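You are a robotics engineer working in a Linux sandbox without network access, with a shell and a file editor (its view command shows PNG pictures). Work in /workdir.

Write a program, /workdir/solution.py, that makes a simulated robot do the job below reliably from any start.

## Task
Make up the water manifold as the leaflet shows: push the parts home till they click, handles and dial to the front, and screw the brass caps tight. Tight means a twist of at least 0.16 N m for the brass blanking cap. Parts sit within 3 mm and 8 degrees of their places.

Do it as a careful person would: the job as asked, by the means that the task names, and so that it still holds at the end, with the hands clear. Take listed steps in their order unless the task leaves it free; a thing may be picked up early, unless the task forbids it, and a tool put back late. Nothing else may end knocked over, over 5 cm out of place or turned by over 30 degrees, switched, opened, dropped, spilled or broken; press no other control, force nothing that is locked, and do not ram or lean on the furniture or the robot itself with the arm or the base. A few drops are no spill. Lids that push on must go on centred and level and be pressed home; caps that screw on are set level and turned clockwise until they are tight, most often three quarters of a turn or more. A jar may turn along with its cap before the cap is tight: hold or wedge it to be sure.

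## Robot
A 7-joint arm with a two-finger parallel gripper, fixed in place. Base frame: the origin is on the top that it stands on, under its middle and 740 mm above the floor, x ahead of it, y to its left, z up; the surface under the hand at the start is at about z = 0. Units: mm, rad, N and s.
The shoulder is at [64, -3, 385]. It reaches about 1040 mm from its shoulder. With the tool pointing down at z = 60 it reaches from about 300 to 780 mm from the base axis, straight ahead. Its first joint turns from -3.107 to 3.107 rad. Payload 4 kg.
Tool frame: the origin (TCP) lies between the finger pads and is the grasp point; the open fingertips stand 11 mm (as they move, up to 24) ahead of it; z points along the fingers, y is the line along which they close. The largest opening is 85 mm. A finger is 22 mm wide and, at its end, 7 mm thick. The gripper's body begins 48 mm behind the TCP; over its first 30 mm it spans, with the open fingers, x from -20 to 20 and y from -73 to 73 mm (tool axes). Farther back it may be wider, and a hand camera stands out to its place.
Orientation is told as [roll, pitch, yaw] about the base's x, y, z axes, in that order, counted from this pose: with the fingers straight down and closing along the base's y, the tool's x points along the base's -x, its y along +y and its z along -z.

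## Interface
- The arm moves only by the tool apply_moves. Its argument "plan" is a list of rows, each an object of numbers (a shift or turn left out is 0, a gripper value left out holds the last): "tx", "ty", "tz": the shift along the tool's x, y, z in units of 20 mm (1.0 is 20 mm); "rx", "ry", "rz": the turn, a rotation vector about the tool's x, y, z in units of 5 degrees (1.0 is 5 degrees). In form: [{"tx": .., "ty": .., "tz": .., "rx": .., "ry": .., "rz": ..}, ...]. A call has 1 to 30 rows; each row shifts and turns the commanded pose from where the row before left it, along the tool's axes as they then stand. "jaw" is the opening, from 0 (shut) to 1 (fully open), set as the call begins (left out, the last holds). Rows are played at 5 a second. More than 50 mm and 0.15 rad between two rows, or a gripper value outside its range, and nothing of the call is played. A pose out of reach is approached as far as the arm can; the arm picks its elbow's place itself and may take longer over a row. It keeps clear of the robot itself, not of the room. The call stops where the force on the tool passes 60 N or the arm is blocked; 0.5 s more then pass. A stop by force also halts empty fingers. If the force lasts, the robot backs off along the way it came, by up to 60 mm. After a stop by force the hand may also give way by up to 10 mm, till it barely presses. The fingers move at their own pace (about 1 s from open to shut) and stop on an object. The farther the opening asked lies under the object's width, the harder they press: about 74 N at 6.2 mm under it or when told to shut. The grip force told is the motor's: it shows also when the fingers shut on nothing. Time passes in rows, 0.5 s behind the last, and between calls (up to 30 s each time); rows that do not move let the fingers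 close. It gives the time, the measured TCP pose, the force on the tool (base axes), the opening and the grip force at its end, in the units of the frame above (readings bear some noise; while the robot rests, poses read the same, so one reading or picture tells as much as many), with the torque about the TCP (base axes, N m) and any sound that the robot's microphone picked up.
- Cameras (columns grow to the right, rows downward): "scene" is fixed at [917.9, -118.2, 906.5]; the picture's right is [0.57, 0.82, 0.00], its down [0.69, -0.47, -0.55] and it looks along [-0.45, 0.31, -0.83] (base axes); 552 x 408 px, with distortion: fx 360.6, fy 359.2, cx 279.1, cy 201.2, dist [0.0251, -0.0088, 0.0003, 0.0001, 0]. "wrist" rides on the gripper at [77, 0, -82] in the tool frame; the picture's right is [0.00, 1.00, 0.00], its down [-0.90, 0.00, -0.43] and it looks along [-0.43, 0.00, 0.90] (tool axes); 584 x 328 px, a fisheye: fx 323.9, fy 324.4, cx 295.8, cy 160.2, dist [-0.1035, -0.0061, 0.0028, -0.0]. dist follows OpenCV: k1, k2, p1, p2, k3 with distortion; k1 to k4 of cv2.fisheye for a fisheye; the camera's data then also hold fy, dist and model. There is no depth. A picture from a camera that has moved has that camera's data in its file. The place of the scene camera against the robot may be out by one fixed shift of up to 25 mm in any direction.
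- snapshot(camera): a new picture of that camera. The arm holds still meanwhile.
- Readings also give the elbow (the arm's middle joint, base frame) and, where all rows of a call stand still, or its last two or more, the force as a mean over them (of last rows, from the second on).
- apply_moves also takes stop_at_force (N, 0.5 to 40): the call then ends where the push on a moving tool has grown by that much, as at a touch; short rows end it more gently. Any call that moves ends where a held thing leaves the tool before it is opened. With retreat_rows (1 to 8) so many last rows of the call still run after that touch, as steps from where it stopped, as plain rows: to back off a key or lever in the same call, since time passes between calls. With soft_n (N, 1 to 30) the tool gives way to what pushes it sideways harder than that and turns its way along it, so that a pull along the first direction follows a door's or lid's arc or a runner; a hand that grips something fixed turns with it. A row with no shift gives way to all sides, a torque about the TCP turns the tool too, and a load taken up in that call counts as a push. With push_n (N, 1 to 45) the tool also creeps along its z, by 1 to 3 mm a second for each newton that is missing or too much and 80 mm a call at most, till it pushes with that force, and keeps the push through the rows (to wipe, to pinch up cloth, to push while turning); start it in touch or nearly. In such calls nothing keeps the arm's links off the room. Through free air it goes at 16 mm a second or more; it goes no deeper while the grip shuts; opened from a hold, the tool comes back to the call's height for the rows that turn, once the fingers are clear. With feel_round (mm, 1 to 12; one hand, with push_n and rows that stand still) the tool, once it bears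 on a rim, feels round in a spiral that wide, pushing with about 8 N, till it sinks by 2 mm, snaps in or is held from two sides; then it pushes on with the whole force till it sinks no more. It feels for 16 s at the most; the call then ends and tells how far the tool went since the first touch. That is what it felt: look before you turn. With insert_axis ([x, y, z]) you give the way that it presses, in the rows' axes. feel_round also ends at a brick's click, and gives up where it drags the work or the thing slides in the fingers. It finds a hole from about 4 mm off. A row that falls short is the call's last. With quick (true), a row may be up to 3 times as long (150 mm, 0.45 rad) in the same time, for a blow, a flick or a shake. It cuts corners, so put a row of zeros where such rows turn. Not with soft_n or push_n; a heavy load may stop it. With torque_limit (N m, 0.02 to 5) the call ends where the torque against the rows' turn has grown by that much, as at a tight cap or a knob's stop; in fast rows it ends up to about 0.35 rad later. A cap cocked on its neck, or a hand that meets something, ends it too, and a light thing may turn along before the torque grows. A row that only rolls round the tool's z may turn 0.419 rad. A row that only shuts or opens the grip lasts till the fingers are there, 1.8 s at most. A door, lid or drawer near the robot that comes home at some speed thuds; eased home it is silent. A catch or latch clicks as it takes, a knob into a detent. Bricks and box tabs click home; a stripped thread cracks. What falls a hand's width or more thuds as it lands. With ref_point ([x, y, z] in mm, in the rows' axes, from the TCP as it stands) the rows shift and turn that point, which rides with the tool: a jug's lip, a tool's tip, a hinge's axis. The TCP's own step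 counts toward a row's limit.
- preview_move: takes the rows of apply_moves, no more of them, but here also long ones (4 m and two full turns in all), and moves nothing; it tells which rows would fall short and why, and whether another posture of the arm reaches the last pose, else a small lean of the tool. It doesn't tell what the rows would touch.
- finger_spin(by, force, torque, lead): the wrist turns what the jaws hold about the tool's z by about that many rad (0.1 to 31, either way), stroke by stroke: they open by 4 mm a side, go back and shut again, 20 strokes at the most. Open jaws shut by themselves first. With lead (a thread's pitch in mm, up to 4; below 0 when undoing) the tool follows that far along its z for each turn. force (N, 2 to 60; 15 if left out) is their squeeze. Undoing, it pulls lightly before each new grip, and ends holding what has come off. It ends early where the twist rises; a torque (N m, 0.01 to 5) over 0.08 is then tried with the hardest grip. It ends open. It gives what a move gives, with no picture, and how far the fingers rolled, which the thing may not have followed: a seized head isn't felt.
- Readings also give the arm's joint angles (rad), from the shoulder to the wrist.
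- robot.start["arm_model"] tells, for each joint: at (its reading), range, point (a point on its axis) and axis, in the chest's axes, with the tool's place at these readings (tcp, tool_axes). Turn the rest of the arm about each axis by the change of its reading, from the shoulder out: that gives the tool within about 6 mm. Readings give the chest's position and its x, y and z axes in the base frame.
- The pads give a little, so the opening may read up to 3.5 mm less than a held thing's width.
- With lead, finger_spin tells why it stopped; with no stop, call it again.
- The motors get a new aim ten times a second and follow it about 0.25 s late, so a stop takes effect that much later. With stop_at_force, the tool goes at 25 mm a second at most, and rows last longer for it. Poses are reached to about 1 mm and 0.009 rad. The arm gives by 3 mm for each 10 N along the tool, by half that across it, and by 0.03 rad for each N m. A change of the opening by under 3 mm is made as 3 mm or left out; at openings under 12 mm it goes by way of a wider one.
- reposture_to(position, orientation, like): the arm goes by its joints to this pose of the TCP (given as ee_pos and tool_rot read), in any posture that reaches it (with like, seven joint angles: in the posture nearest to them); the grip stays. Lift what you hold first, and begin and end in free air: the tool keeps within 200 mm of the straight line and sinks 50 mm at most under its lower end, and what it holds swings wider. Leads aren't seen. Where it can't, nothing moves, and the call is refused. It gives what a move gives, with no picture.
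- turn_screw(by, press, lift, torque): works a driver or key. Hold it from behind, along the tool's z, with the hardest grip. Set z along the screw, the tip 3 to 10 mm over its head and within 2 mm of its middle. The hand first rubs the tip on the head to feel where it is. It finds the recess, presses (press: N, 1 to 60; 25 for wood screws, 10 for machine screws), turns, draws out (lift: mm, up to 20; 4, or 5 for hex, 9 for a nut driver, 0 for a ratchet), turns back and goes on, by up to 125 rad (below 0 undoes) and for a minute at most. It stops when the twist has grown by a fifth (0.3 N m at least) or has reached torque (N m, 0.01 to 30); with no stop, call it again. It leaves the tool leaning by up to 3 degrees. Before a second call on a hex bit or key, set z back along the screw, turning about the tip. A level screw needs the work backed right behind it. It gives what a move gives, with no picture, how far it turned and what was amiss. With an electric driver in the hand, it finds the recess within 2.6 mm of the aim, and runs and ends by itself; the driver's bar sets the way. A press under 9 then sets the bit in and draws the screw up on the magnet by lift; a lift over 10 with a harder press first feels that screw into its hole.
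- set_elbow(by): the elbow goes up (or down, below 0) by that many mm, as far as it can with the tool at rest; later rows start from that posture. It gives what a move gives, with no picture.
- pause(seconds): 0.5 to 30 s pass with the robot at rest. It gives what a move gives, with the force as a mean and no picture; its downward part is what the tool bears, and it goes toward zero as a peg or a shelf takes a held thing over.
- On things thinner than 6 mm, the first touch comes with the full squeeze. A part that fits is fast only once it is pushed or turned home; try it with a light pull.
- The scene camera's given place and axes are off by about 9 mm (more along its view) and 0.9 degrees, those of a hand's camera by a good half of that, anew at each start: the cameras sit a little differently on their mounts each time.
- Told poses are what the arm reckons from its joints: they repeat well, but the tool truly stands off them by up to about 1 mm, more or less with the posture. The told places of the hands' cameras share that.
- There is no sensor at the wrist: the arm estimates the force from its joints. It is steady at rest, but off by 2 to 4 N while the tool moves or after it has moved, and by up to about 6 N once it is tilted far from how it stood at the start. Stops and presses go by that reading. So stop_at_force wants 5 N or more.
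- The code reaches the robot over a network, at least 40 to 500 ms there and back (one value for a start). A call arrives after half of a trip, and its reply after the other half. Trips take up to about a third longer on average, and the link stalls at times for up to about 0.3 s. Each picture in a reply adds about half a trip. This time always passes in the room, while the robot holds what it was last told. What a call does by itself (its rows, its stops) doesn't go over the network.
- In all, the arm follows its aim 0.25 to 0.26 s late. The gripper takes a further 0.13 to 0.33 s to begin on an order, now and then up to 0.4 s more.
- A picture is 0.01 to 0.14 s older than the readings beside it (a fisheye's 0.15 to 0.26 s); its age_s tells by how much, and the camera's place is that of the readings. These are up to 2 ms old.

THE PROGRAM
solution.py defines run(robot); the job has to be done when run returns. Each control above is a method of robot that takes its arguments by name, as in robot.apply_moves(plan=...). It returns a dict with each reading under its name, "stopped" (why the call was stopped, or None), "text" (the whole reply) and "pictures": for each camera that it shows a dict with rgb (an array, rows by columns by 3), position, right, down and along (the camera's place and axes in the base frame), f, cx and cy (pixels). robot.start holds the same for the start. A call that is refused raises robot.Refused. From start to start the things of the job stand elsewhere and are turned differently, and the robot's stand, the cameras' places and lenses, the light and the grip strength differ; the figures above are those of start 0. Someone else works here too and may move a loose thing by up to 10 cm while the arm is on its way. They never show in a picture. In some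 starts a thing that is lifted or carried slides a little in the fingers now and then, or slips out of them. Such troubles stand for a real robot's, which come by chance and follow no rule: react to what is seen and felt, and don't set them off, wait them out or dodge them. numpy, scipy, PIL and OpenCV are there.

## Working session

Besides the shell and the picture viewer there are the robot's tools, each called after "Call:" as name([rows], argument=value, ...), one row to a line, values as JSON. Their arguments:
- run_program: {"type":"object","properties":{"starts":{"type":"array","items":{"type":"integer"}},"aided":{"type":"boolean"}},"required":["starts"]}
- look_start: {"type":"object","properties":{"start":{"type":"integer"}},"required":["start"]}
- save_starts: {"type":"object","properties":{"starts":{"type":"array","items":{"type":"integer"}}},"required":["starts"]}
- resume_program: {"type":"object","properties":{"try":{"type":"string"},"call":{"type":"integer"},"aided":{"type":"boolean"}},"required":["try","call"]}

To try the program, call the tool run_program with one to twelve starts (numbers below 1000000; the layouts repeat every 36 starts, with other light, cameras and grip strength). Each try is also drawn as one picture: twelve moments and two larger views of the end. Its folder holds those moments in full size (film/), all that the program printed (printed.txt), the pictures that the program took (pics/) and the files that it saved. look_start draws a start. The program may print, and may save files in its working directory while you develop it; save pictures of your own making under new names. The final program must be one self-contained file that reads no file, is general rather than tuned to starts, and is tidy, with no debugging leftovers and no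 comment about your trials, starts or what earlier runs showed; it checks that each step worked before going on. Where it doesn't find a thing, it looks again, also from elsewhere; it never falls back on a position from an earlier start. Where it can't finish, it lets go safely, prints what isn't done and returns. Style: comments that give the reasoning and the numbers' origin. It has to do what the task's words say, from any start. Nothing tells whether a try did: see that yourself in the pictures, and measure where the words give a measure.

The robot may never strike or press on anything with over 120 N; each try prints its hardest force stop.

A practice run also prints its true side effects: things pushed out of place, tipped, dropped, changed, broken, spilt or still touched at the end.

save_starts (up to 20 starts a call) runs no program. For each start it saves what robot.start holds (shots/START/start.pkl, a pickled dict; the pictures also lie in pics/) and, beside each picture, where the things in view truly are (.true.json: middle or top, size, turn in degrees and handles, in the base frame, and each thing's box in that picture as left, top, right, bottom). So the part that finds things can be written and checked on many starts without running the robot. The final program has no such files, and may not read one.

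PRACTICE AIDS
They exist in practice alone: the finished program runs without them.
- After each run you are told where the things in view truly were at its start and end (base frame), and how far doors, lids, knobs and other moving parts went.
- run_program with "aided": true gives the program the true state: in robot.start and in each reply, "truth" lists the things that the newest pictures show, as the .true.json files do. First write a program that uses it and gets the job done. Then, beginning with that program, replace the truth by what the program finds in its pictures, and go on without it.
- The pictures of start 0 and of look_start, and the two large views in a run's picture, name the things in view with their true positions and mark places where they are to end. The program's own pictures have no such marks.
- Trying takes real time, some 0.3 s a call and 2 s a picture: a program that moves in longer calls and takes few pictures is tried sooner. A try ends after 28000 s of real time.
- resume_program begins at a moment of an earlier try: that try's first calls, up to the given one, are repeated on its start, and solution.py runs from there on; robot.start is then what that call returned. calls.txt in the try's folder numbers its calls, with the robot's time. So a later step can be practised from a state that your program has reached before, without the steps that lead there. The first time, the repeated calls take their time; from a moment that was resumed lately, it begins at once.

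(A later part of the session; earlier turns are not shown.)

```bash
cd /workdir && cat src/s3b_scene.py
```

```text
# ---------------------------------------------------------------------------- finding things

# Least matches with which a thing counts as seen.  Things that are really there score about twice
# as much; paint spots, shadows and the bench's edge may match in colour, but not in their edges.
LEAST_SCORE, LEAST_COLOUR, LEAST_EDGE = 0.5, 0.25, 0.36
CLOSE = 220             # distance for a close look, at which a pixel is 0.7 mm


class Scene:
    """Where the things are, as far as the pictures have shown."""

    def __init__(self, robot, parts):
        self.parts = parts
        self.manifold, self.rack, self.walls, self.leaflet = manifold(), rack(), walls(), leaflet()
        self.fixtures = [stand(), self.manifold, self.rack, self.leaflet]
        self.arm = Arm(robot, self.obstacles)
        self.camera = Camera(self.arm)
        self.mirages = []           # (part, place) where a far look showed what a close one did not

    def known(self, but=None):
        return [t for t in self.fixtures + self.parts if t.pose is not None and t is not but]

    def missing(self):
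        return [part for part in self.parts if part.pose is None]

    def obstacles(self):
        if self.leaflet.pose is None:
            return self.known() + [floor_space(290)] + [self.walls] * (self.walls.pose is not None)
        return self.known() + [self.walls] + [floor_space(100)] * bool(self.missing() and self.arm.load is None)

    def on_manifold(self, point):
        return carry(self.manifold.pose, np.array([point], float))[0]

    def holes(self):
        return carry(self.manifold.pose, np.array(RACK_HOLES))

    def ground(self, point):
        """The height of the wood under a point: the bench, the board or the rack."""
        eye = carry(np.linalg.inv(self.manifold.pose), point[None])[0] * [1, 1, 0] + 100 * Z
        return 100 - min(100, *(thing.solids[-1].entry(eye, -Z[None])[0] for thing in (self.manifold, self.rack)))

    def proposals(self, thing, chart):
        """Poses worth trying for a thing, each with a bias for the likelier ones."""
        rests = list(thing.rests.values()) if isinstance(thing, Part) else [np.eye(4)]
        found = [(score, 0.15 * (rest is rests[0]), pose)
                 for rest in rests for score, pose in chart.search(thing, rest)]
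        found.sort(key=lambda item: -item[0] - item[1])
        found = [item[1:] for item in found[:4] if item[0] > max(LEAST_SCORE, found[0][0] - 0.35)]
        if isinstance(thing, Part):
            found = [(bias, shift(Z * self.ground((pose @ thing.bounds.pose)[:3, 3])) @ pose) for bias, pose in found]
        if thing.kind == "gauge":
            found += [(0, pose @ turn(Z * np.pi)) for _, pose in found]
        if thing.kind == "pipe":
            found += [(0.15, shift(hole)) for hole in self.holes() if chart.covers(hole)]
        if thing.pose is not None:
            found.append((0.25, thing.pose))
        return found

    def identify(self, thing, chart):
        """Gives the thing the pose that the chart's views bear out best, or None.  Tells whether it has one."""
        results, others = [], self.known(but=thing)
        for bias, thing.pose in self.proposals(thing, chart):
            taken = gaps([t for t in others if isinstance(t, Part)], thing.middle[None], 5)[0] < 3
            if taken or any(t is thing and np.linalg.norm(place - thing.middle) < 30 for t, place in self.mirages):
                continue
            views = [view for view in chart.views if view.shows(thing.middle[None], others)[0]] or chart.views
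            views = sorted(views, key=lambda view: np.linalg.norm(view.eye - thing.middle))[:3]
            reach = 2 * chart.step
            colour, edge = refine(thing, views, others, (reach, reach, 0, 0.15), finest=reach / 20)
            if colour > LEAST_COLOUR and edge > LEAST_EDGE:
                results.append((colour + edge + bias, thing.pose))
        thing.pose = max(results, key=lambda result: result[0])[1] if results else None
        return thing.pose is not None

    def survey(self):
        """Finds everything, from high above at first, and calibrates the camera on the way."""
        views = self.find_manifold()
        self.find_leaflet(views)
        for _ in range(2):
            close = []
            for spin in (0, -1.7, 1.7):
                upright = from_polar(to_polar(self.manifold.pose @ DOWN)[0], 400, 0, 0, 0, spin)
                sight = (upright @ self.camera.in_tool)[:3, 2]
                close.append(self.camera.look(self.on_manifold(PORT_MOUTH * Z), 240, sight, spin))
            if calibrate(self.camera, self.manifold, close, views) < 0.7:
                break
        else:
            raise Trouble("the ports do not show where they should, so the camera is not calibrated")
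        self.rack.pose = self.walls.pose = self.manifold.pose
        refine(self.leaflet, views + close, self.known(but=self.leaflet), (24, 24, 0, 0.08), finest=1)
        # Only a slanting look tells the long pipes from the short ones.
        views.append(self.look_aslant(self.rack.middle + 40 * Z, 300, self.manifold.pose[:3, 1]))
        self.find_parts(views + close)

    def look_aslant(self, target, distance, line, slant=0.5):
        """Looks down along a level line, from the side away from the robot."""
        return self.camera.look(target, distance, unit(-Z - slant * line * np.sign(line @ (target - SHOULDER))))

    def find_manifold(self):
        views = []
        # The walls are not known yet, but there is room straight ahead and where the arm stands now.
        for bearing in to_polar(self.arm.pose)[0] * np.array([0, 0.5, 1]):
            # Upright, the camera looks back at the near half of the bench; leaning, at the far half.
            for reach, lean in ((400, 0), (330, -28 * DEG)):
                self.arm.go(from_polar(bearing, reach, 420, 0, lean, 0), OPEN)
                views.append(self.camera.shoot())
            self.camera.learn_wood(views)
            if self.identify(self.manifold, Chart(views, self.known(), np.eye(4), ((-100, -750), (950, 750)), 8)):
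                break
        else:
            raise Trouble("the manifold is not to be seen")
        # Only the small blue inlet tells its two ends apart, which wants a nearer look.
        views.append(self.camera.look(self.on_manifold(PORT_MOUTH * Z), 400))
        results = []
        for self.manifold.pose in (self.manifold.pose, self.manifold.pose @ turn(Z * np.pi)):
            results.append((refine(self.manifold, views, [], (16, 16, 0, 0.05), finest=1)[0], self.manifold.pose))
        self.manifold.pose = self.rack.pose = self.walls.pose = max(results, key=lambda result: result[0])[1]
        return views

    def find_leaflet(self, views):
        """The leaflet stands behind the manifold.  It is the only tall thing, and it is easily pushed over."""
        for x in (0, -250, 250):
            try:
                views.append(self.camera.look(self.on_manifold((x, 230, 90)), 520))
            except NoWay:
                continue
            chart = Chart(views, self.known(), self.manifold.pose, ((-600, -100), (600, 600)), 12)
            if self.identify(self.leaflet, chart):
                return
        raise Trouble("the leaflet is not to be seen")

    def measure_leaflet(self):
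        """The leaflet is light, so a part that has fallen or been pushed against it may have shifted it."""
        views = []
        for end in carry(self.leaflet.pose, lattice((-120, 120), [0], [140])):
            with contextlib.suppress(NoWay):
                views.append(self.camera.look(end, 520))
        refine(self.leaflet, views, self.known(but=self.leaflet), (24, 24, 0, 0.08), finest=1)

    def find_parts(self, views, near=None):
        """Finds the missing parts in these views, or else in new ones from afar and at last from nearer by."""
        self.spot_parts(views)
        for distance in (480, 300):
            self.search_bench(views, self.manifold.middle if near is None else near, distance)
            lost, views = self.missing(), []
            if not lost:
                return
            # A part that has been taken for another one hides the true one, so all are sought anew.
            for part in self.parts:
                if not part.seated:
                    part.pose = None
        raise Lost("not to be seen: " + ", ".join(part.name for part in lost))

    def search_bench(self, views, near, distance):
        """Takes pictures of what the views have not shown, beginning near a point, until no part is missing."""
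        cells = carry(self.manifold.pose, lattice(*(np.arange(a, b, 30) for a, b in list(zip(*BENCH))[:2]), [22]))
        behind_card = ~in_sight(cells, self.leaflet.middle + 900 * Z, [self.leaflet])
        cells = cells[(gaps(self.known(), cells, 9) > 8) & ~behind_card]
        while self.missing():
            for view in views:
                range_, drop = np.linalg.norm(cells - view.eye, axis=1), view.eye[2] - 22
                seen = view.shows(cells, self.known(), rim=20) & (range_ < 1.4 * distance) & (range_ < 1.4 * drop)
                cells = cells[~seen]
            if not len(cells):
                return
            around = np.linalg.norm(cells[:, None] - cells, axis=-1) < distance / 3
            best = np.argmax(around.sum(1) ** 0.5 - np.linalg.norm(cells - near, axis=1) / 40)
            target, cells = cells[around[best]].mean(0), cells[np.linalg.norm(cells - cells[best], axis=1) > 65]
            try:
                views = [self.camera.look(target, distance)]
            except NoWay:
                continue
            self.check_others(views[0])
            self.spot_parts(views)

    def spot_parts(self, views):
        if not views:
            return
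        chart = Chart(views, self.known(), self.manifold.pose, BENCH, 3.5)
        # A part that would also fit a piece of another one is sought after that one.
        order = ("valve", "coupler", "gauge", "cap", "pipe")
        for part in sorted(self.missing(), key=lambda part: (order.index(part.kind), -part.length)):
            if self.identify(part, chart):
                chart.cover(part)

    def bears_out(self, part, view):
        """False where the view shows the part's place well, and the part is not there."""
        seen = Thing(part.name, part.solids, part.pose)
        others = self.known(but=part)
        sketch = Sketch(seen, view, others)
        if sketch.share < 0.6 or sketch.area < 80:
            return True
        return sum(refine(seen, [view], others, (5, 5, 0, 0), finest=1.5)) > 0.2

    def check_others(self, view, but=None):
        """A loose part that a view does not bear out has been moved, and counts as missing."""
        for part in self.parts:
            if part is not but and part.pose is not None and not part.seated and not self.bears_out(part, view):
                part.pose = None

    def inspect(self, part):
        """Measures a loose part from close by.  Parts that have left their places are found anew."""
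        self.mirages = []
        for _ in range(4):
            near = self.arm.pose[:3, 3]
            if self.missing() or self.leaflet.gap(carry(part.pose, part.skin), 15).min() < 15:
                self.measure_leaflet()
            if self.missing():
                self.find_parts([], near)
            middle, views = part.middle, self.look_closely(part)
            for view in views:
                self.check_others(view, but=part)
            if not self.missing() and np.linalg.norm(part.middle - middle) < 40:
                if self.leans(part) or not self.lies_plainly(part):
                    self.measure_from_sides(part, views)
                if part.kind == "cap":
                    self.tell_cap_end(part, views)
                return
            self.find_parts(views, middle)
        raise Trouble(f"a close look does not bear out the {part.name}")

    def chart_round(self, part, middle, views):
        return Chart(views, self.known(but=part), shift(middle * [1, 1, 0]), ((-90, -90), (90, 90)), 3)

    def look_closely(self, part):
        """Takes close views of a part until they bear it out.  If they do not, it counts as missing."""
        pose, middle, views = part.pose, part.middle, []
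        standing_pipe = part.kind == "pipe" and is_upright(pose)
        line = self.manifold.pose[:3, 1] if standing_pipe else unit(np.cross(Z, middle - SHOULDER))
        for slant in (0.5, 0, -0.5) if standing_pipe else (0, 0.5, -0.5):
            part.pose = pose
            with contextlib.suppress(NoWay):
                views.append(self.look_aslant(middle, CLOSE, line, slant))
                # A cap's outline hardly tells from one side how it lies.
                if len(views) > (part.kind == "cap") and self.identify(part, self.chart_round(part, middle, views)):
                    return views
        part.pose = None
        self.mirages.append((part, middle))
        return views

    def leans(self, part):
        """Whether a part touches something else, and so may not rest as it would on the bare bench."""
        standing_pipe = part.kind == "pipe" and is_upright(part.pose)
        return not standing_pipe and gaps(self.known(but=part), carry(part.pose, part.skin), 3).min() < 1.5

    def lies_plainly(self, part):
        """Whether one look is enough to tell the part's height, slant and front."""
        if part.kind == "pipe" and is_upright(part.pose):
            return np.linalg.norm(self.holes() - part.pose[:3, 3], axis=1).min() < 5
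        # From above the gauge's faces look alike when it is on edge, and so do a valve's slants on its lever.
        return not {"gauge": abs(part.pose[2, 0]) < 0.5, "valve": abs(part.pose[2, 0]) > 0.5}.get(part.kind)

    def side_looks(self, part, line):
        """Close views of a part from both ends of a level line; each is only taken when it is asked for."""
        for side in (-0.8, 0.8):
            with contextlib.suppress(NoWay):
                yield self.camera.look(part.middle, CLOSE, unit(side * unit(line * [1, 1, 0]) - Z))

    def measure_from_sides(self, part, views):
        """Finds what does not show from above: a part's way of resting, or its height and slant where it leans."""
        upright, others, first, results = is_upright(part.pose), self.known(but=part), part.pose, []
        views = views + list(self.side_looks(part, first[:3, 0] if upright else np.cross(Z, first[:3, 2])))
        chart, part.pose = self.chart_round(part, part.middle, views), None
        if self.identify(part, chart) and not self.leans(part):
            return
        poses = [first] + [first @ turn(Z * np.pi)] * (part.kind == "gauge")
        for pose, (rise, reach) in itertools.product(poses, [(0, (4, 4, 4, 0.08)), (18, (12, 12, 20, 0.16))]):
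            part.pose = shift(Z * rise) @ pose
            match = refine(part, views, others, reach, finest=0.3, slant=0 if is_upright(pose) else reach[2] / 40)
            results.append((sum(match), part.pose))
        part.pose = max(results, key=lambda result: result[0])[1]

    def tell_cap_end(self, cap, views):
        """A cap has the same outline either way round, but its top is smooth and its mouth is not.

        Seen aslant, a smooth fit leaves under 3 % of the brightness on the top and over 7 % in the mouth.
        """
        disc = lattice(*[spaced(-11, 11, 1)] * 2, [0])
        disc = disc[np.linalg.norm(disc, axis=1) < 11]
        x, y, _ = disc.T
        smooth, upright, doubt = np.c_[x ** 0, x, y, x * x, x * y, y * y], is_upright(cap.pose), 0
        for view in itertools.chain(views, self.side_looks(cap, cap.pose[:3, 0 if upright else 2])):
            for end, outwards in ((0, -1), (cap.length, 1)):
                points = carry(cap.pose, disc + Z * end)
                facing = outwards * cap.pose[:3, 2] @ unit(view.eye - cap.middle)
                if 0.45 < facing < 0.94 and view.shows(points, self.known(but=cap)).all():
                    light = view.sample(cv2.GaussianBlur(log_colours(view.rgb)[..., 0], (0, 0), 0.7), points)
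                    rough = np.std(light - smooth @ np.linalg.lstsq(smooth, light, rcond=None)[0])
                    doubt += outwards * np.log(max(rough, 0.02) / 0.045)
            if upright and abs(doubt) > 0.6:
                break
        if doubt > 0:
            cap.pose = cap.pose @ upside_down(cap.length)

    def looks_at_seat(self, part, from_above):
        """Sets of views of a seated part; each is only taken when it is asked for."""
        for slants in [(0,)] * from_above + [(-0.6, 0.6), (-0.9, 0, 0.9)]:
            yield [self.camera.look(part.middle, CLOSE, unit(s * self.manifold.pose[:3, 1] - Z)) for s in slants]

    def measure_depth(self, cap):
        """How far a seated cap has gone down its thread.  One that is not there counts as lost."""
        for views in self.looks_at_seat(cap, from_above=False):
            cap.pose = shift(-Z * CAP_TRAVEL / 2) @ cap.seat
            colour, edge = refine(cap, views, self.known(but=cap), (3, 3, 10, 0))
            if colour > LEAST_COLOUR and edge > LEAST_EDGE:
                cap.pose[:2, 3] = cap.seat[:2, 3]
                return cap.seat[2, 3] - cap.pose[2, 3]
        cap.pose, cap.seated = None, False
        raise Trouble("the cap does not show on its valve")

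    def measure_front(self, part):
        """How far a seated valve or gauge is turned from the front.  One that is not there counts as lost."""
        # From straight above a valve's lever shows best, unless a cap hides it; the gauge's faces do not show.
        capped = any(other.base is part and other.seated for other in self.parts)
        for views in self.looks_at_seat(part, from_above=part.kind == "valve" and not capped):
            mark, body = Thing("mark", part.solids[-2:]), Thing("body", part.solids[:-2], part.seat)
            others, results = self.known(but=part) + [body], []
            for angle in range(0, 360, 12):
                mark.pose = part.seat @ turn(Z * angle * DEG)
                sketches = [Sketch(mark, view, others) for view in views]
                results.append((sum(s.colour_match(mark.pose) + s.edge_match(mark.pose) for s in sketches), mark.pose))
            mark.pose = max(results, key=lambda result: result[0])[1]
            colour, edge = refine(mark, views, others, (4, 4, 0, 0.3), finest=0.05)
            angle = difference(part.seat, mark.pose)[1][2]
            if colour > LEAST_COLOUR and edge > LEAST_EDGE:
                part.pose = part.seat @ turn(Z * angle)
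                return angle
        part.pose, part.seated = None, False
        raise Trouble(f"the {part.name} does not show on its seat")
```

```bash
cd /workdir && cat src/s3_vis.py
```

```text
# ---------------------------------------------------------------------------- pictures

# How each colour looks beside the bench's wood, which takes out exposure and colour cast.  A row
# is a share, then mean and spread of three log ratios: brightness, red to green, blue to green.
# The figures are the clusters that the things' pixels form in light, in shade and in glare.
COLOURS = {
    "bench": [(0.60, 0.0, 0.12, 0.0, 0.018, 0.0, 0.026), (0.20, -0.3, 0.3, 0.02, 0.022, -0.02, 0.035),
              (0.17, 0.13, 0.12, -0.04, 0.022, 0.06, 0.032), (0.02, -1.0, 0.5, 0.0, 0.05, 0.0, 0.07)],
    "white": [(0.8, 0.42, 0.18, -0.17, 0.03, 0.24, 0.036), (0.2, -0.1, 0.28, -0.11, 0.05, 0.16, 0.06)],
    "dial": [(0.6, 0.2, 0.3, -0.17, 0.03, 0.24, 0.04), (0.4, 0.0, 0.35, -0.08, 0.04, 0.13, 0.05)],
    "dark": [(0.8, -0.55, 0.42, -0.17, 0.032, 0.25, 0.038), (0.2, -1.4, 0.35, -0.05, 0.07, 0.08, 0.1)],
    "brass": [(0.5, -0.4, 0.4, 0.03, 0.055, -0.41, 0.09), (0.45, -0.9, 0.35, 0.17, 0.07, -0.68, 0.17),
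              (0.05, 0.4, 0.15, -0.08, 0.06, -0.4, 0.12)],
    "polished": [(0.45, -0.4, 0.4, 0.03, 0.055, -0.41, 0.09), (0.35, -0.9, 0.35, 0.17, 0.07, -0.68, 0.17),
                 (0.15, 0.55, 0.25, -0.13, 0.07, -0.2, 0.2), (0.05, 0.55, 0.15, -0.18, 0.04, 0.16, 0.12)],
    "copper": [(0.45, -0.8, 0.25, 0.53, 0.07, -0.52, 0.13), (0.4, -0.65, 0.35, 0.35, 0.1, -0.27, 0.12),
               (0.15, -2.1, 0.4, 0.66, 0.22, 0.0, 0.25)],
    "blue": [(0.6, -0.35, 0.3, -0.6, 0.12, 0.78, 0.09), (0.4, -0.3, 0.45, -0.36, 0.1, 0.6, 0.11)],
    "red": [(0.5, -0.85, 0.35, 0.9, 0.16, 0.07, 0.1), (0.5, -0.2, 0.3, 0.47, 0.22, 0.19, 0.06)],
    "green": [(0.65, -0.75, 0.35, -0.76, 0.15, -0.29, 0.1), (0.35, -0.2, 0.3, -0.5, 0.14, -0.05, 0.11)],
}
ANY_COLOUR = 0.06       # density of a colour that is none of these
# A colour only has to be likelier than the bench, since white in shade may look like dark in glare.
# But the gauge's dial has to be told from its back.
RIVALS = {"bench": [], "dial": ["bench", "dark"]}
# Pure white has no hue left; it comes from white things and from glare on brass.
BURNT_OUT = {"white": 0.9, "dial": 0.9, "polished": 0.7, "brass": 0.5, "bench": -0.5}
CLIPPED = 250           # a channel that reads more than this may truly be any brighter
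TO_RATIOS = np.float32([[1 / 3, 1, 0], [1 / 3, -1, -1], [1 / 3, 0, 1]])


def log_colours(rgb):
    """Brightness and the two colour ratios; 8 counts are added to calm the noise in the dark."""
    return np.log(rgb.astype(np.float32) + 8) @ TO_RATIOS


def colour_misfit(logs, clipped, colour):
    """How the pixels differ from a colour, once their clipped channels are raised to suit it."""
    misfit, some = logs - np.float32(colour), clipped.any(-1)
    excess, clipped = misfit[some] @ np.linalg.inv(TO_RATIOS), clipped[some]
    gain = np.where(clipped, -np.inf, excess).max(-1, keepdims=True)
    misfit[some] = np.where(clipped, np.maximum(excess, gain), excess) @ TO_RATIOS
    return misfit


def colour_evidence(rgb, wood):
    """For each colour an image that runs from -1 (surely not) to 1 (surely so)."""
    image = cv2.GaussianBlur(rgb.astype(np.float32), (0, 0), 0.6)
    logs, clipped = log_colours(image), image > CLIPPED
    # The exposure changes from picture to picture, so the wood's brightness is read from each.
    misfit = colour_misfit(logs, clipped, np.r_[0, wood])
    is_wood = (np.abs(misfit[..., 1:]).max(-1) < 0.06) & ~clipped.all(-1)
    level = np.median(misfit[is_wood, 0]) if is_wood.mean() > 0.05 else np.log(150)
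    grain = (1.2 * np.exp(-logs[..., :1])) ** 2
    density = {}
    for colour, rows in COLOURS.items():
        density[colour] = 0
        for share, *figures in rows:
            variance = np.float32(figures[1::2]) ** 2 + grain
            exponent = (colour_misfit(logs, clipped, np.r_[level, wood] + figures[0::2]) ** 2 / variance).sum(-1)
            density[colour] += share * np.exp(-exponent / 2) / np.sqrt((2 * np.pi) ** 3 * variance.prod(-1))
    evidence = {}
    for colour, own in density.items():
        other = ANY_COLOUR + sum(density[rival] for rival in RIVALS.get(colour, ["bench"]))
        evidence[colour] = ((own - other) / (own + other)).astype(np.float32)
        evidence[colour][clipped.all(-1)] = BURNT_OUT.get(colour, 0)
    return evidence


def edge_tensor(rgb):
    """Products of the colour gradients (xx, xy, yy) over the local brightness."""
    image = cv2.GaussianBlur(rgb.astype(np.float32), (0, 0), 0.7)
    light = cv2.GaussianBlur(image.mean(-1), (0, 0), 5)[..., None] + 25
    # Shadows and highlights change the brightness alone, so a change of hue counts for more.
    image = 2.5 * image - 1.9 * image.mean(-1, keepdims=True)
    gx, gy = (cv2.Scharr(image, -1, *order) / (32 * light) for order in ((1, 0), (0, 1)))
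    return np.dstack([(gx * gx).sum(-1), (gx * gy).sum(-1), (gy * gy).sum(-1)])


def told_pose(picture):
    """The camera's pose as the robot tells it: x to the right, y down, z along the view."""
    return frame(picture["position"], picture["along"], np.array(picture["right"], float))


class View:
    """A picture of the wrist camera.  The camera's mount is shared, so a calibration reaches all views."""

    def __init__(self, picture, camera, width):
        self.camera, self.told = camera, told_pose(picture)
        self.rgb = np.asarray(picture["rgb"])
        self.usable = camera.image_circle.copy()
        hand, from_tool = hand_points(width), np.linalg.inv(camera.in_tool @ camera.mount)
        for side in (1, -1):
            finger = carry(from_tool, hand[(hand[:, 2] > -60) & (side * hand[:, 1] > 0)])
            hull = cv2.convexHull(camera.pixels(finger).round().astype(np.int32))
            cv2.fillConvexPoly(self.usable, hull, 0)
            cv2.polylines(self.usable, [hull], True, 0, 21)

    def evidence(self):
        return {colour: image * self.usable for colour, image in colour_evidence(self.rgb, self.camera.wood).items()}

    def edges(self):
        return edge_tensor(self.rgb) * self.usable[..., None]

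    @property
    def pose(self):
        return self.told @ self.camera.mount

    @property
    def eye(self):
        return self.pose[:3, 3]

    def project(self, points):
        return self.camera.pixels(carry(np.linalg.inv(self.pose), points))

    def sample(self, image, points):
        """The image's values where the points show, and 0 outside of the picture."""
        pixels = self.project(points).astype(np.float32)
        table = np.resize(pixels, (pixels.size // 2048 + 1, 1024, 2))       # remap wants short rows
        values = cv2.remap(image, table, None, cv2.INTER_LINEAR).reshape(-1, *image.shape[2:])
        return values[:pixels.size // 2].reshape(pixels.shape[:-1] + image.shape[2:])

    def uncovered(self, thing, grow):
        """A mask of the pixels that the thing leaves free.  Board and rack do not count: parts may lie on them."""
        solids = [solid for solid in thing.solids if solid.colour != "plain"]
        if not solids:
            return 1
        rays = self.camera.rays[::2, ::2] @ self.pose[:3, :3].T
        free = np.isinf(Thing(thing.name, solids, thing.pose).entry(self.eye, rays.reshape(-1, 3), grow))
        return cv2.resize(np.float32(free).reshape(rays.shape[:2]), self.usable.shape[::-1])

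    def shows(self, points, hiders, rim=0):
        """Which points lie in the usable part of the picture, rim pixels from its edge, and are not hidden."""
        usable = cv2.erode(self.usable, np.ones((2 * rim + 1,) * 2, np.uint8), borderValue=0)
        return (self.sample(usable, points) > 0.9) & in_sight(points, self.eye, hiders)


class Camera:
    """The wrist camera.  mount is its true pose relative to the told one, wood the bench's hue."""

    def __init__(self, arm):
        picture = arm.reading["pictures"]["wrist"]
        self.arm, self.mount, self.wood = arm, np.eye(4), None
        self.in_tool = np.linalg.inv(arm.measured) @ told_pose(picture)
        self.focus, self.centre = np.array([picture["f"], picture["fy"]]), np.array([picture["cx"], picture["cy"]])
        self.bend = np.r_[np.array(picture["dist"])[::-1], 1]
        offsets = (np.dstack(np.indices(np.shape(picture["rgb"])[:2])[::-1]) - self.centre + 1e-6) / self.focus
        radius, angles = np.linalg.norm(offsets, axis=-1), np.linspace(0, 1.35, 300)
        angle = np.interp(radius, angles * np.polyval(self.bend, angles ** 2), angles)
        self.rays = np.dstack([unit(offsets) * np.sin(angle)[..., None], np.cos(angle)])
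        # The lens lights the picture up to 0.88 focal lengths from its middle.
        self.image_circle = (radius < 0.86).astype(np.float32)
        self.image_circle[[0, -1]] = 0

    def pixels(self, points):
        """Pixels of points in the camera's frame, by OpenCV's fisheye model."""
        off_axis = np.hypot(points[..., 0], points[..., 1]) + 1e-9
        angle = np.minimum(np.arctan2(off_axis, points[..., 2]), 1.35)
        scale = angle * np.polyval(self.bend, angle ** 2) / off_axis
        return points[..., :2] * scale[..., None] * self.focus + self.centre

    def shoot(self):
        # A picture is up to 0.26 s old, so the arm has to have stood still for that long.
        self.arm.call("pause", seconds=0.5)
        return View(self.arm.robot.snapshot(camera="wrist")["pictures"]["wrist"], self, self.arm.width)

    def learn_wood(self, views):
        """Of all that shows in pictures from above, the wood is the only large thing that is warm in hue."""
        logs = log_colours(np.concatenate([v.rgb[(v.usable > 0) & (v.rgb.max(-1) < CLIPPED)] for v in views]))
        hues = logs[logs[:, 0] > np.median(logs[:, 0]) - 0.2, 1:]
        warmth = hues[:, 0] - hues[:, 1]
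        self.wood = np.median(hues[warmth > np.percentile(warmth, 70)], axis=0)
        for reach in (0.12, 0.08, 0.08):
            self.wood = np.median(hues[np.abs(hues - self.wood).max(-1) < reach], axis=0)

    def viewpoints(self, target, distance, sight, spin):
        """Tool poses that aim the camera at the target, the nearest to the wished sight and spin first."""
        to_tool, options = np.linalg.inv(self.in_tool), []
        around = frame(target, sight, X + 0.01 * Y)
        for off, side in [(0, 0)] + list(itertools.product((15, 30, 45), range(0, 360, 45))):
            for roll in range(0, 360, 20):
                pose = around @ turn(Z * side * DEG) @ turn(X * off * DEG) @ turn(Z * (roll - side) * DEG)
                tool = pose @ shift(-Z * distance) @ to_tool
                cost = strain(tool) + 3 * off * DEG + 2 * max(0, lean_of(tool) - 30 * DEG)
                if cost < np.inf:
                    # A high wrist near the robot's axis leans the elbow back to where it cannot pass the pole.
                    _, reach, height, _, _, own_spin = to_polar(tool)
                    cost += max(0, min(height - 40, 275) - reach) / 15
                    options.append((cost + 0.8 * abs(own_spin - spin), tool))
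        for _, tool in sorted(options, key=lambda option: option[0]):
            if (self.arm.clearance([tool], OPEN)[0] >= 20 and carry(tool, hand_points(OPEN))[:, 2].min() > 20
                    and in_sight(target[None], (tool @ self.in_tool)[:3, 3], self.arm.obstacles(), slack=50)[0]):
                yield tool

    def look(self, target, distance, sight=-Z, spin=None):
        """Takes a picture of the target from about this distance."""
        if spin is None:
            spin = np.clip(to_polar(self.arm.pose)[5], -1.5, 1.5)
        for tool in itertools.islice(self.viewpoints(np.array(target, float), distance, sight, spin), 0, 36, 3):
            try:
                self.arm.go(tool, OPEN)
            except NoWay:
                continue
            return self.shoot()
        raise NoWay("no place from which to look")


# ---------------------------------------------------------------------------- matching models

def cast(thing, eye, step):
    """Points on the thing as an eye in its frame sees it, by colour; "bench" is a halo round it."""
    across = frame(thing.bounds.pose[:3, 3], thing.bounds.pose[:3, 3] - eye, X + 0.1 * Y + 0.01 * Z)
    corners = carry(np.linalg.inv(across) @ thing.bounds.pose, lattice(*zip(-thing.bounds.half, thing.bounds.half)))
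    distance = np.linalg.norm(across[:3, 3] - eye)
    reach = np.abs(corners[:, :2] * distance / np.maximum(distance + corners[:, 2:], distance / 3)).max(0) + 12
    rays = unit(carry(across, lattice(*(np.arange(step / 2 - r, r, step) for r in reach), [0])) - eye)
    depths = np.array([solid.entry(eye, rays) for solid in thing.solids])
    depth, colours = depths.min(0), np.array([solid.colour or "" for solid in thing.solids])[depths.argmin(0)]
    inner, outer = (np.min([s.entry(eye, rays, grow) for s in thing.solids if s.colour in COLOURS], axis=0)
                    for grow in (3, 9))
    halo = np.isinf(inner) & np.isfinite(outer)
    faces = {"bench": eye + rays[halo] * (outer[halo, None] + 9)}
    for colour in sorted(set(colours[np.isfinite(depth)]) & set(COLOURS)):
        hit = np.isfinite(depth) & (colours == colour)
        faces[colour] = eye + rays[hit] * depth[hit, None]
    return faces


class Sketch:
    """How a thing would show in a view: coloured points on its faces and points on its outline."""

    def __init__(self, thing, view, others):
        self.view, pose = view, thing.pose
        eye = carry(np.linalg.inv(pose), view.eye[None])[0]
        pixel = np.linalg.norm(thing.middle - view.eye) / view.camera.focus[0]
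        step = max(pixel, np.sqrt(np.prod(np.sort(thing.bounds.half)[1:]) / 250))

        faces = cast(thing, eye, step)
        whole = sum(len(points) for colour, points in faces.items() if colour != "bench")
        self.faces = {colour: points[view.shows(carry(pose, points), others)] for colour, points in faces.items()}
        self.halo = self.faces.pop("bench")
        self.count = sum(map(len, self.faces.values()))
        self.share = self.count / max(whole, 1)
        self.area = self.count * (step / pixel) ** 2            # in pixels
        # A valve is told from the other white parts by its own colour, however little of that shows.
        self.main_colours = [colour for colour, points in self.faces.items()
                             if len(points) > (0 if thing.name == colour + " valve" else self.count / 8)]
        points, tangents = map(np.concatenate, zip(*(s.outline(eye, 1.5 * step) for s in thing.solids if s.colour)))
        seen = view.shows(carry(pose, points), others + [thing]) & (thing.distance(points) > -0.1)
        self.outline = points[seen]
        along = view.project(carry(pose, self.outline + tangents[seen])) - view.project(carry(pose, self.outline))
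        self.length = np.linalg.norm(along, axis=1) + 1e-9
        ny, nx = along.T / self.length * [[-1], [1]]
        self.across = np.c_[nx * nx, 2 * nx * ny, ny * ny]

    def colour_match(self, poses):
        """From -1 to 1: how well the picture's colours bear out the thing at each of the poses."""
        view = self.view
        total = sum(view.sample(view.evidence[c], carry(poses, p)).sum(-1) for c, p in self.faces.items())
        return total / max(self.count, 1)

    def verdict(self, pose):
        """The colour match, held down where one of the thing's main colours is lacking."""
        each = [self.view.sample(self.view.evidence[c], carry(pose, self.faces[c])).mean() for c in self.main_colours]
        return min(self.colour_match(pose), min(each) + 0.8)

    def halo_match(self, poses):
        return self.view.sample(self.view.evidence["bench"], carry(poses, self.halo)).sum(-1) / max(len(self.halo), 1)

    def edge_match(self, poses):
        """From 0 to about 1: how well the picture's edges follow the outline."""
        tensor = self.view.sample(self.view.edges, carry(poses, self.outline))
        across = np.maximum((tensor * self.across).sum(-1), 0)
        strength = np.log1p(across / (0.002 + tensor[..., 0] + tensor[..., 2] - across).clip(0.002)) / 3
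        return strength @ self.length / max(self.length.sum(), 1e-9)

    def match(self, poses):
        return self.colour_match(poses) + 0.3 * self.halo_match(poses) + self.edge_match(poses)


def refine(thing, views, others, reach, finest=0.15, slant=0):
    """Moves the thing to where it matches the views best, within reach (x, y, z, yaw), coarse to fine.

    The axis of a lying part may also rise or fall by up to slant.  Returns the colour match and the
    edge match there; a view counts by the area that it shows.
    """
    step = np.r_[reach, slant] / 2
    for level in itertools.count():
        if level in (0, 2):
            sketches = [s for s in (Sketch(thing, view, others) for view in views) if s.count > 8 and s.share > 0.25]
            if not sketches:
                return -1, 0
            weights = np.array([s.area for s in sketches]) / sum(s.area for s in sketches)
        offsets = lattice(*(np.arange(-2, 3) * s if s else [0] for s in step))
        # Up to three figures change at once, in batches: that bounds the time and the memory.
        offsets = offsets[np.count_nonzero(offsets, axis=1) <= 3]
        across = np.cross(Z, thing.pose[:3, 2])
        turns = {(yaw, rise): shift(thing.middle) @ turn(Z * yaw + across * rise) @ shift(-thing.middle) @ thing.pose
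                 for yaw, rise in np.unique(offsets[:, 3:], axis=0)}
        poses = np.array([turns[yaw, rise] for yaw, rise in offsets[:, 3:]])
        poses[:, :3, 3] += offsets[:, :3]
        batches = [poses[i:i + 64] for i in range(0, len(poses), 64)]
        scores = np.concatenate([weights @ [s.match(batch) for s in sketches] for batch in batches])
        thing.pose = poses[np.argmax(scores - 1e-6 * np.abs(offsets).sum(1))]
        if step[:3].max() <= finest:
            return weights @ [(s.verdict(thing.pose), s.edge_match(thing.pose)) for s in sketches]
        step /= 2


def has_slid(thing, before, after):
    """Whether a held thing, whose pose is that at the first view, shows elsewhere in the second.

    Between the jaws it can only move up or down the picture, where a row is some 0.4 mm.  Only the
    directions of the edges along its outline are compared, since polished faces mirror the room.
    """
    def directions(view):
        xx, xy, yy = view.edges.transpose(2, 0, 1)
        return np.dstack([xx - yy, 2 * xy]) / (0.004 + xx + yy)[..., None]

    band = (before.uncovered(thing, -3) - before.uncovered(thing, 3)) * before.usable > 0.5
    first, second = directions(before)[band].ravel(), directions(after)
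    return abs(max(range(-40, 41), key=lambda rows: first @ unit(np.roll(second, rows, 0)[band].ravel() + 1e-9))) > 3


class Chart:
    """Maps that pool several views, leaving out where known things show.

    They cover a level rectangle, given by two corners in the frame of a pose, with cells step apart.
    """

    def __init__(self, views, known, pose, corners, step):
        self.views, self.pose, self.step = views, pose, step
        self.axes = [np.arange(corners[0][i], corners[1][i], step) for i in (0, 1)]
        self.masks, self.tables = [view.usable for view in views], {}
        for thing in known:
            self.cover(thing)

    def cover(self, thing):
        self.masks = [mask * view.uncovered(thing, 4) for mask, view in zip(self.masks, self.views)]
        self.tables.clear()

    def covers(self, point):
        local = carry(np.linalg.inv(self.pose), point[None])[0]
        return all(axis[0] < local[i] < axis[-1] for i, axis in enumerate(self.axes))

    def evidence(self, colour, height):
        """The map of a colour's evidence at a height; near and steep views count the most."""
        if height not in self.tables:
            grid = carry(self.pose, lattice(*self.axes, [height])).reshape(len(self.axes[0]), -1, 3)
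            self.tables[height] = [(view.project(grid).astype(np.float32),
                                    np.float32(400 * view.eye[2] / np.linalg.norm(grid - view.eye, axis=-1) ** 2) ** 2)
                                   for view in self.views]
        total, weight = 0, 0.02
        for view, mask, (pixels, trust) in zip(self.views, self.masks, self.tables[height]):
            total += trust * cv2.remap(view.evidence[colour] * mask, pixels, None, cv2.INTER_LINEAR)
            weight += trust * cv2.remap(mask, pixels, None, cv2.INTER_LINEAR)
        return total / weight

    def search(self, thing, rest):
        """Scores and poses of the three best matches of the thing in this way of resting."""
        # From straight above a standing pipe shows next to nothing, so that is drawn from one side.
        eye = 3000 * (Z + 0.4 * X * (thing.kind == "pipe" and is_upright(rest)))
        faces = cast(thing, carry(np.linalg.inv(rest), eye[None])[0], self.step / 2)
        # A colour counts by the root of its area, so that a small handle tells the valves apart.
        inside = sum(np.sqrt(len(points)) for colour, points in faces.items() if colour != "bench")
        # The thing is cut into level layers of one colour; each is slid over the map for its height.
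        layers = []
        for colour, points in faces.items():
            points = carry(rest, points)
            levels = points[:, 2] // 40
            for level in set(levels):
                layer = points[levels == level]
                weight = 0.7 / len(points) if colour == "bench" else 1 / (inside * np.sqrt(len(points)))
                layers.append((weight * self.evidence(colour, round(layer[:, 2].mean() / 5) * 5), layer))
        reach = int(max(np.linalg.norm(layer[:, :2], axis=1).max() for _, layer in layers) / self.step) + 1
        cells = (np.arange(-reach, reach + 2) - 0.5) * self.step
        yaws, scores = spaced(0, 2 * np.pi, 2 / reach)[1:], []
        for yaw in yaws:
            kernels = [np.histogram2d(*carry(turn(Z * yaw), layer)[:, :2].T, cells)[0] for _, layer in layers]
            scores.append(sum(cv2.filter2D(image, -1, kernel, borderType=cv2.BORDER_CONSTANT)
                              for (image, _), kernel in zip(layers, kernels)))
        best, found = np.max(scores, axis=0), []
        for _ in range(3):
            i, j = np.unravel_index(best.argmax(), best.shape)
            yaw = yaws[np.argmax([image[i, j] for image in scores])]
            found.append((best[i, j], self.pose @ on_bench(self.axes[0][i], self.axes[1][j], yaw) @ rest))
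            cv2.circle(best, (int(j), int(i)), reach // 2, -9, -1)
        return found


def calibrate(camera, board, close, far):
    """Finds the camera's mount and the manifold's pose from where the ports' mouths show in the views.

    Close views that differ by the tool's spin tell the mount's side shift, the ports' known
    spacing tells its depth, and the far views its tilt.  Returns the misfit in pixels.
    """
    mouths = np.array([(x, 0, PORT_MOUTH) for x in PORTS], float)
    for views, reach in ((close, (24, 24, 24, 0.06)), (close + far, (4, 4, 0, 0.02))):
        sightings = []
        for view in views:
            seen = Thing("manifold", board.solids, board.pose)
            refine(seen, [view], [], reach, finest=1)
            for mouth in mouths:
                one = Thing("port", port(mouth[0]), seen.pose)
                _, edge = refine(one, [view], [], (2, 2, 0, 0), finest=0.1)
                if edge > 0.3 and view.shows(carry(one.pose, mouth[None]), [], rim=15)[0]:
                    sightings.append((view, mouth, view.project(carry(one.pose, mouth[None]))[0]))

        def misfits(values):
            camera.mount = shift(values[:3]) @ turn(values[3:6] / 1000)
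            board.pose = on_bench(values[6], values[7], values[8] / 1000)
            errors = [view.project(carry(board.pose, mouth[None]))[0] - pixel for view, mouth, pixel in sightings]
            # The mount is off by some 6 mm and 8 mrad; that weak prior steadies the solution.
            return np.r_[np.ravel(errors), values[:6] / (20, 20, 30, 15, 15, 15)]

        if len(sightings) < 8:
            return np.inf
        guess = np.r_[np.zeros(6), board.pose[:2, 3], 1000 * yaw_of(board.pose)]
        errors = misfits(least_squares(misfits, guess, loss="soft_l1", f_scale=0.7).x)[:-6]
    return np.sqrt(np.mean(errors ** 2))
```

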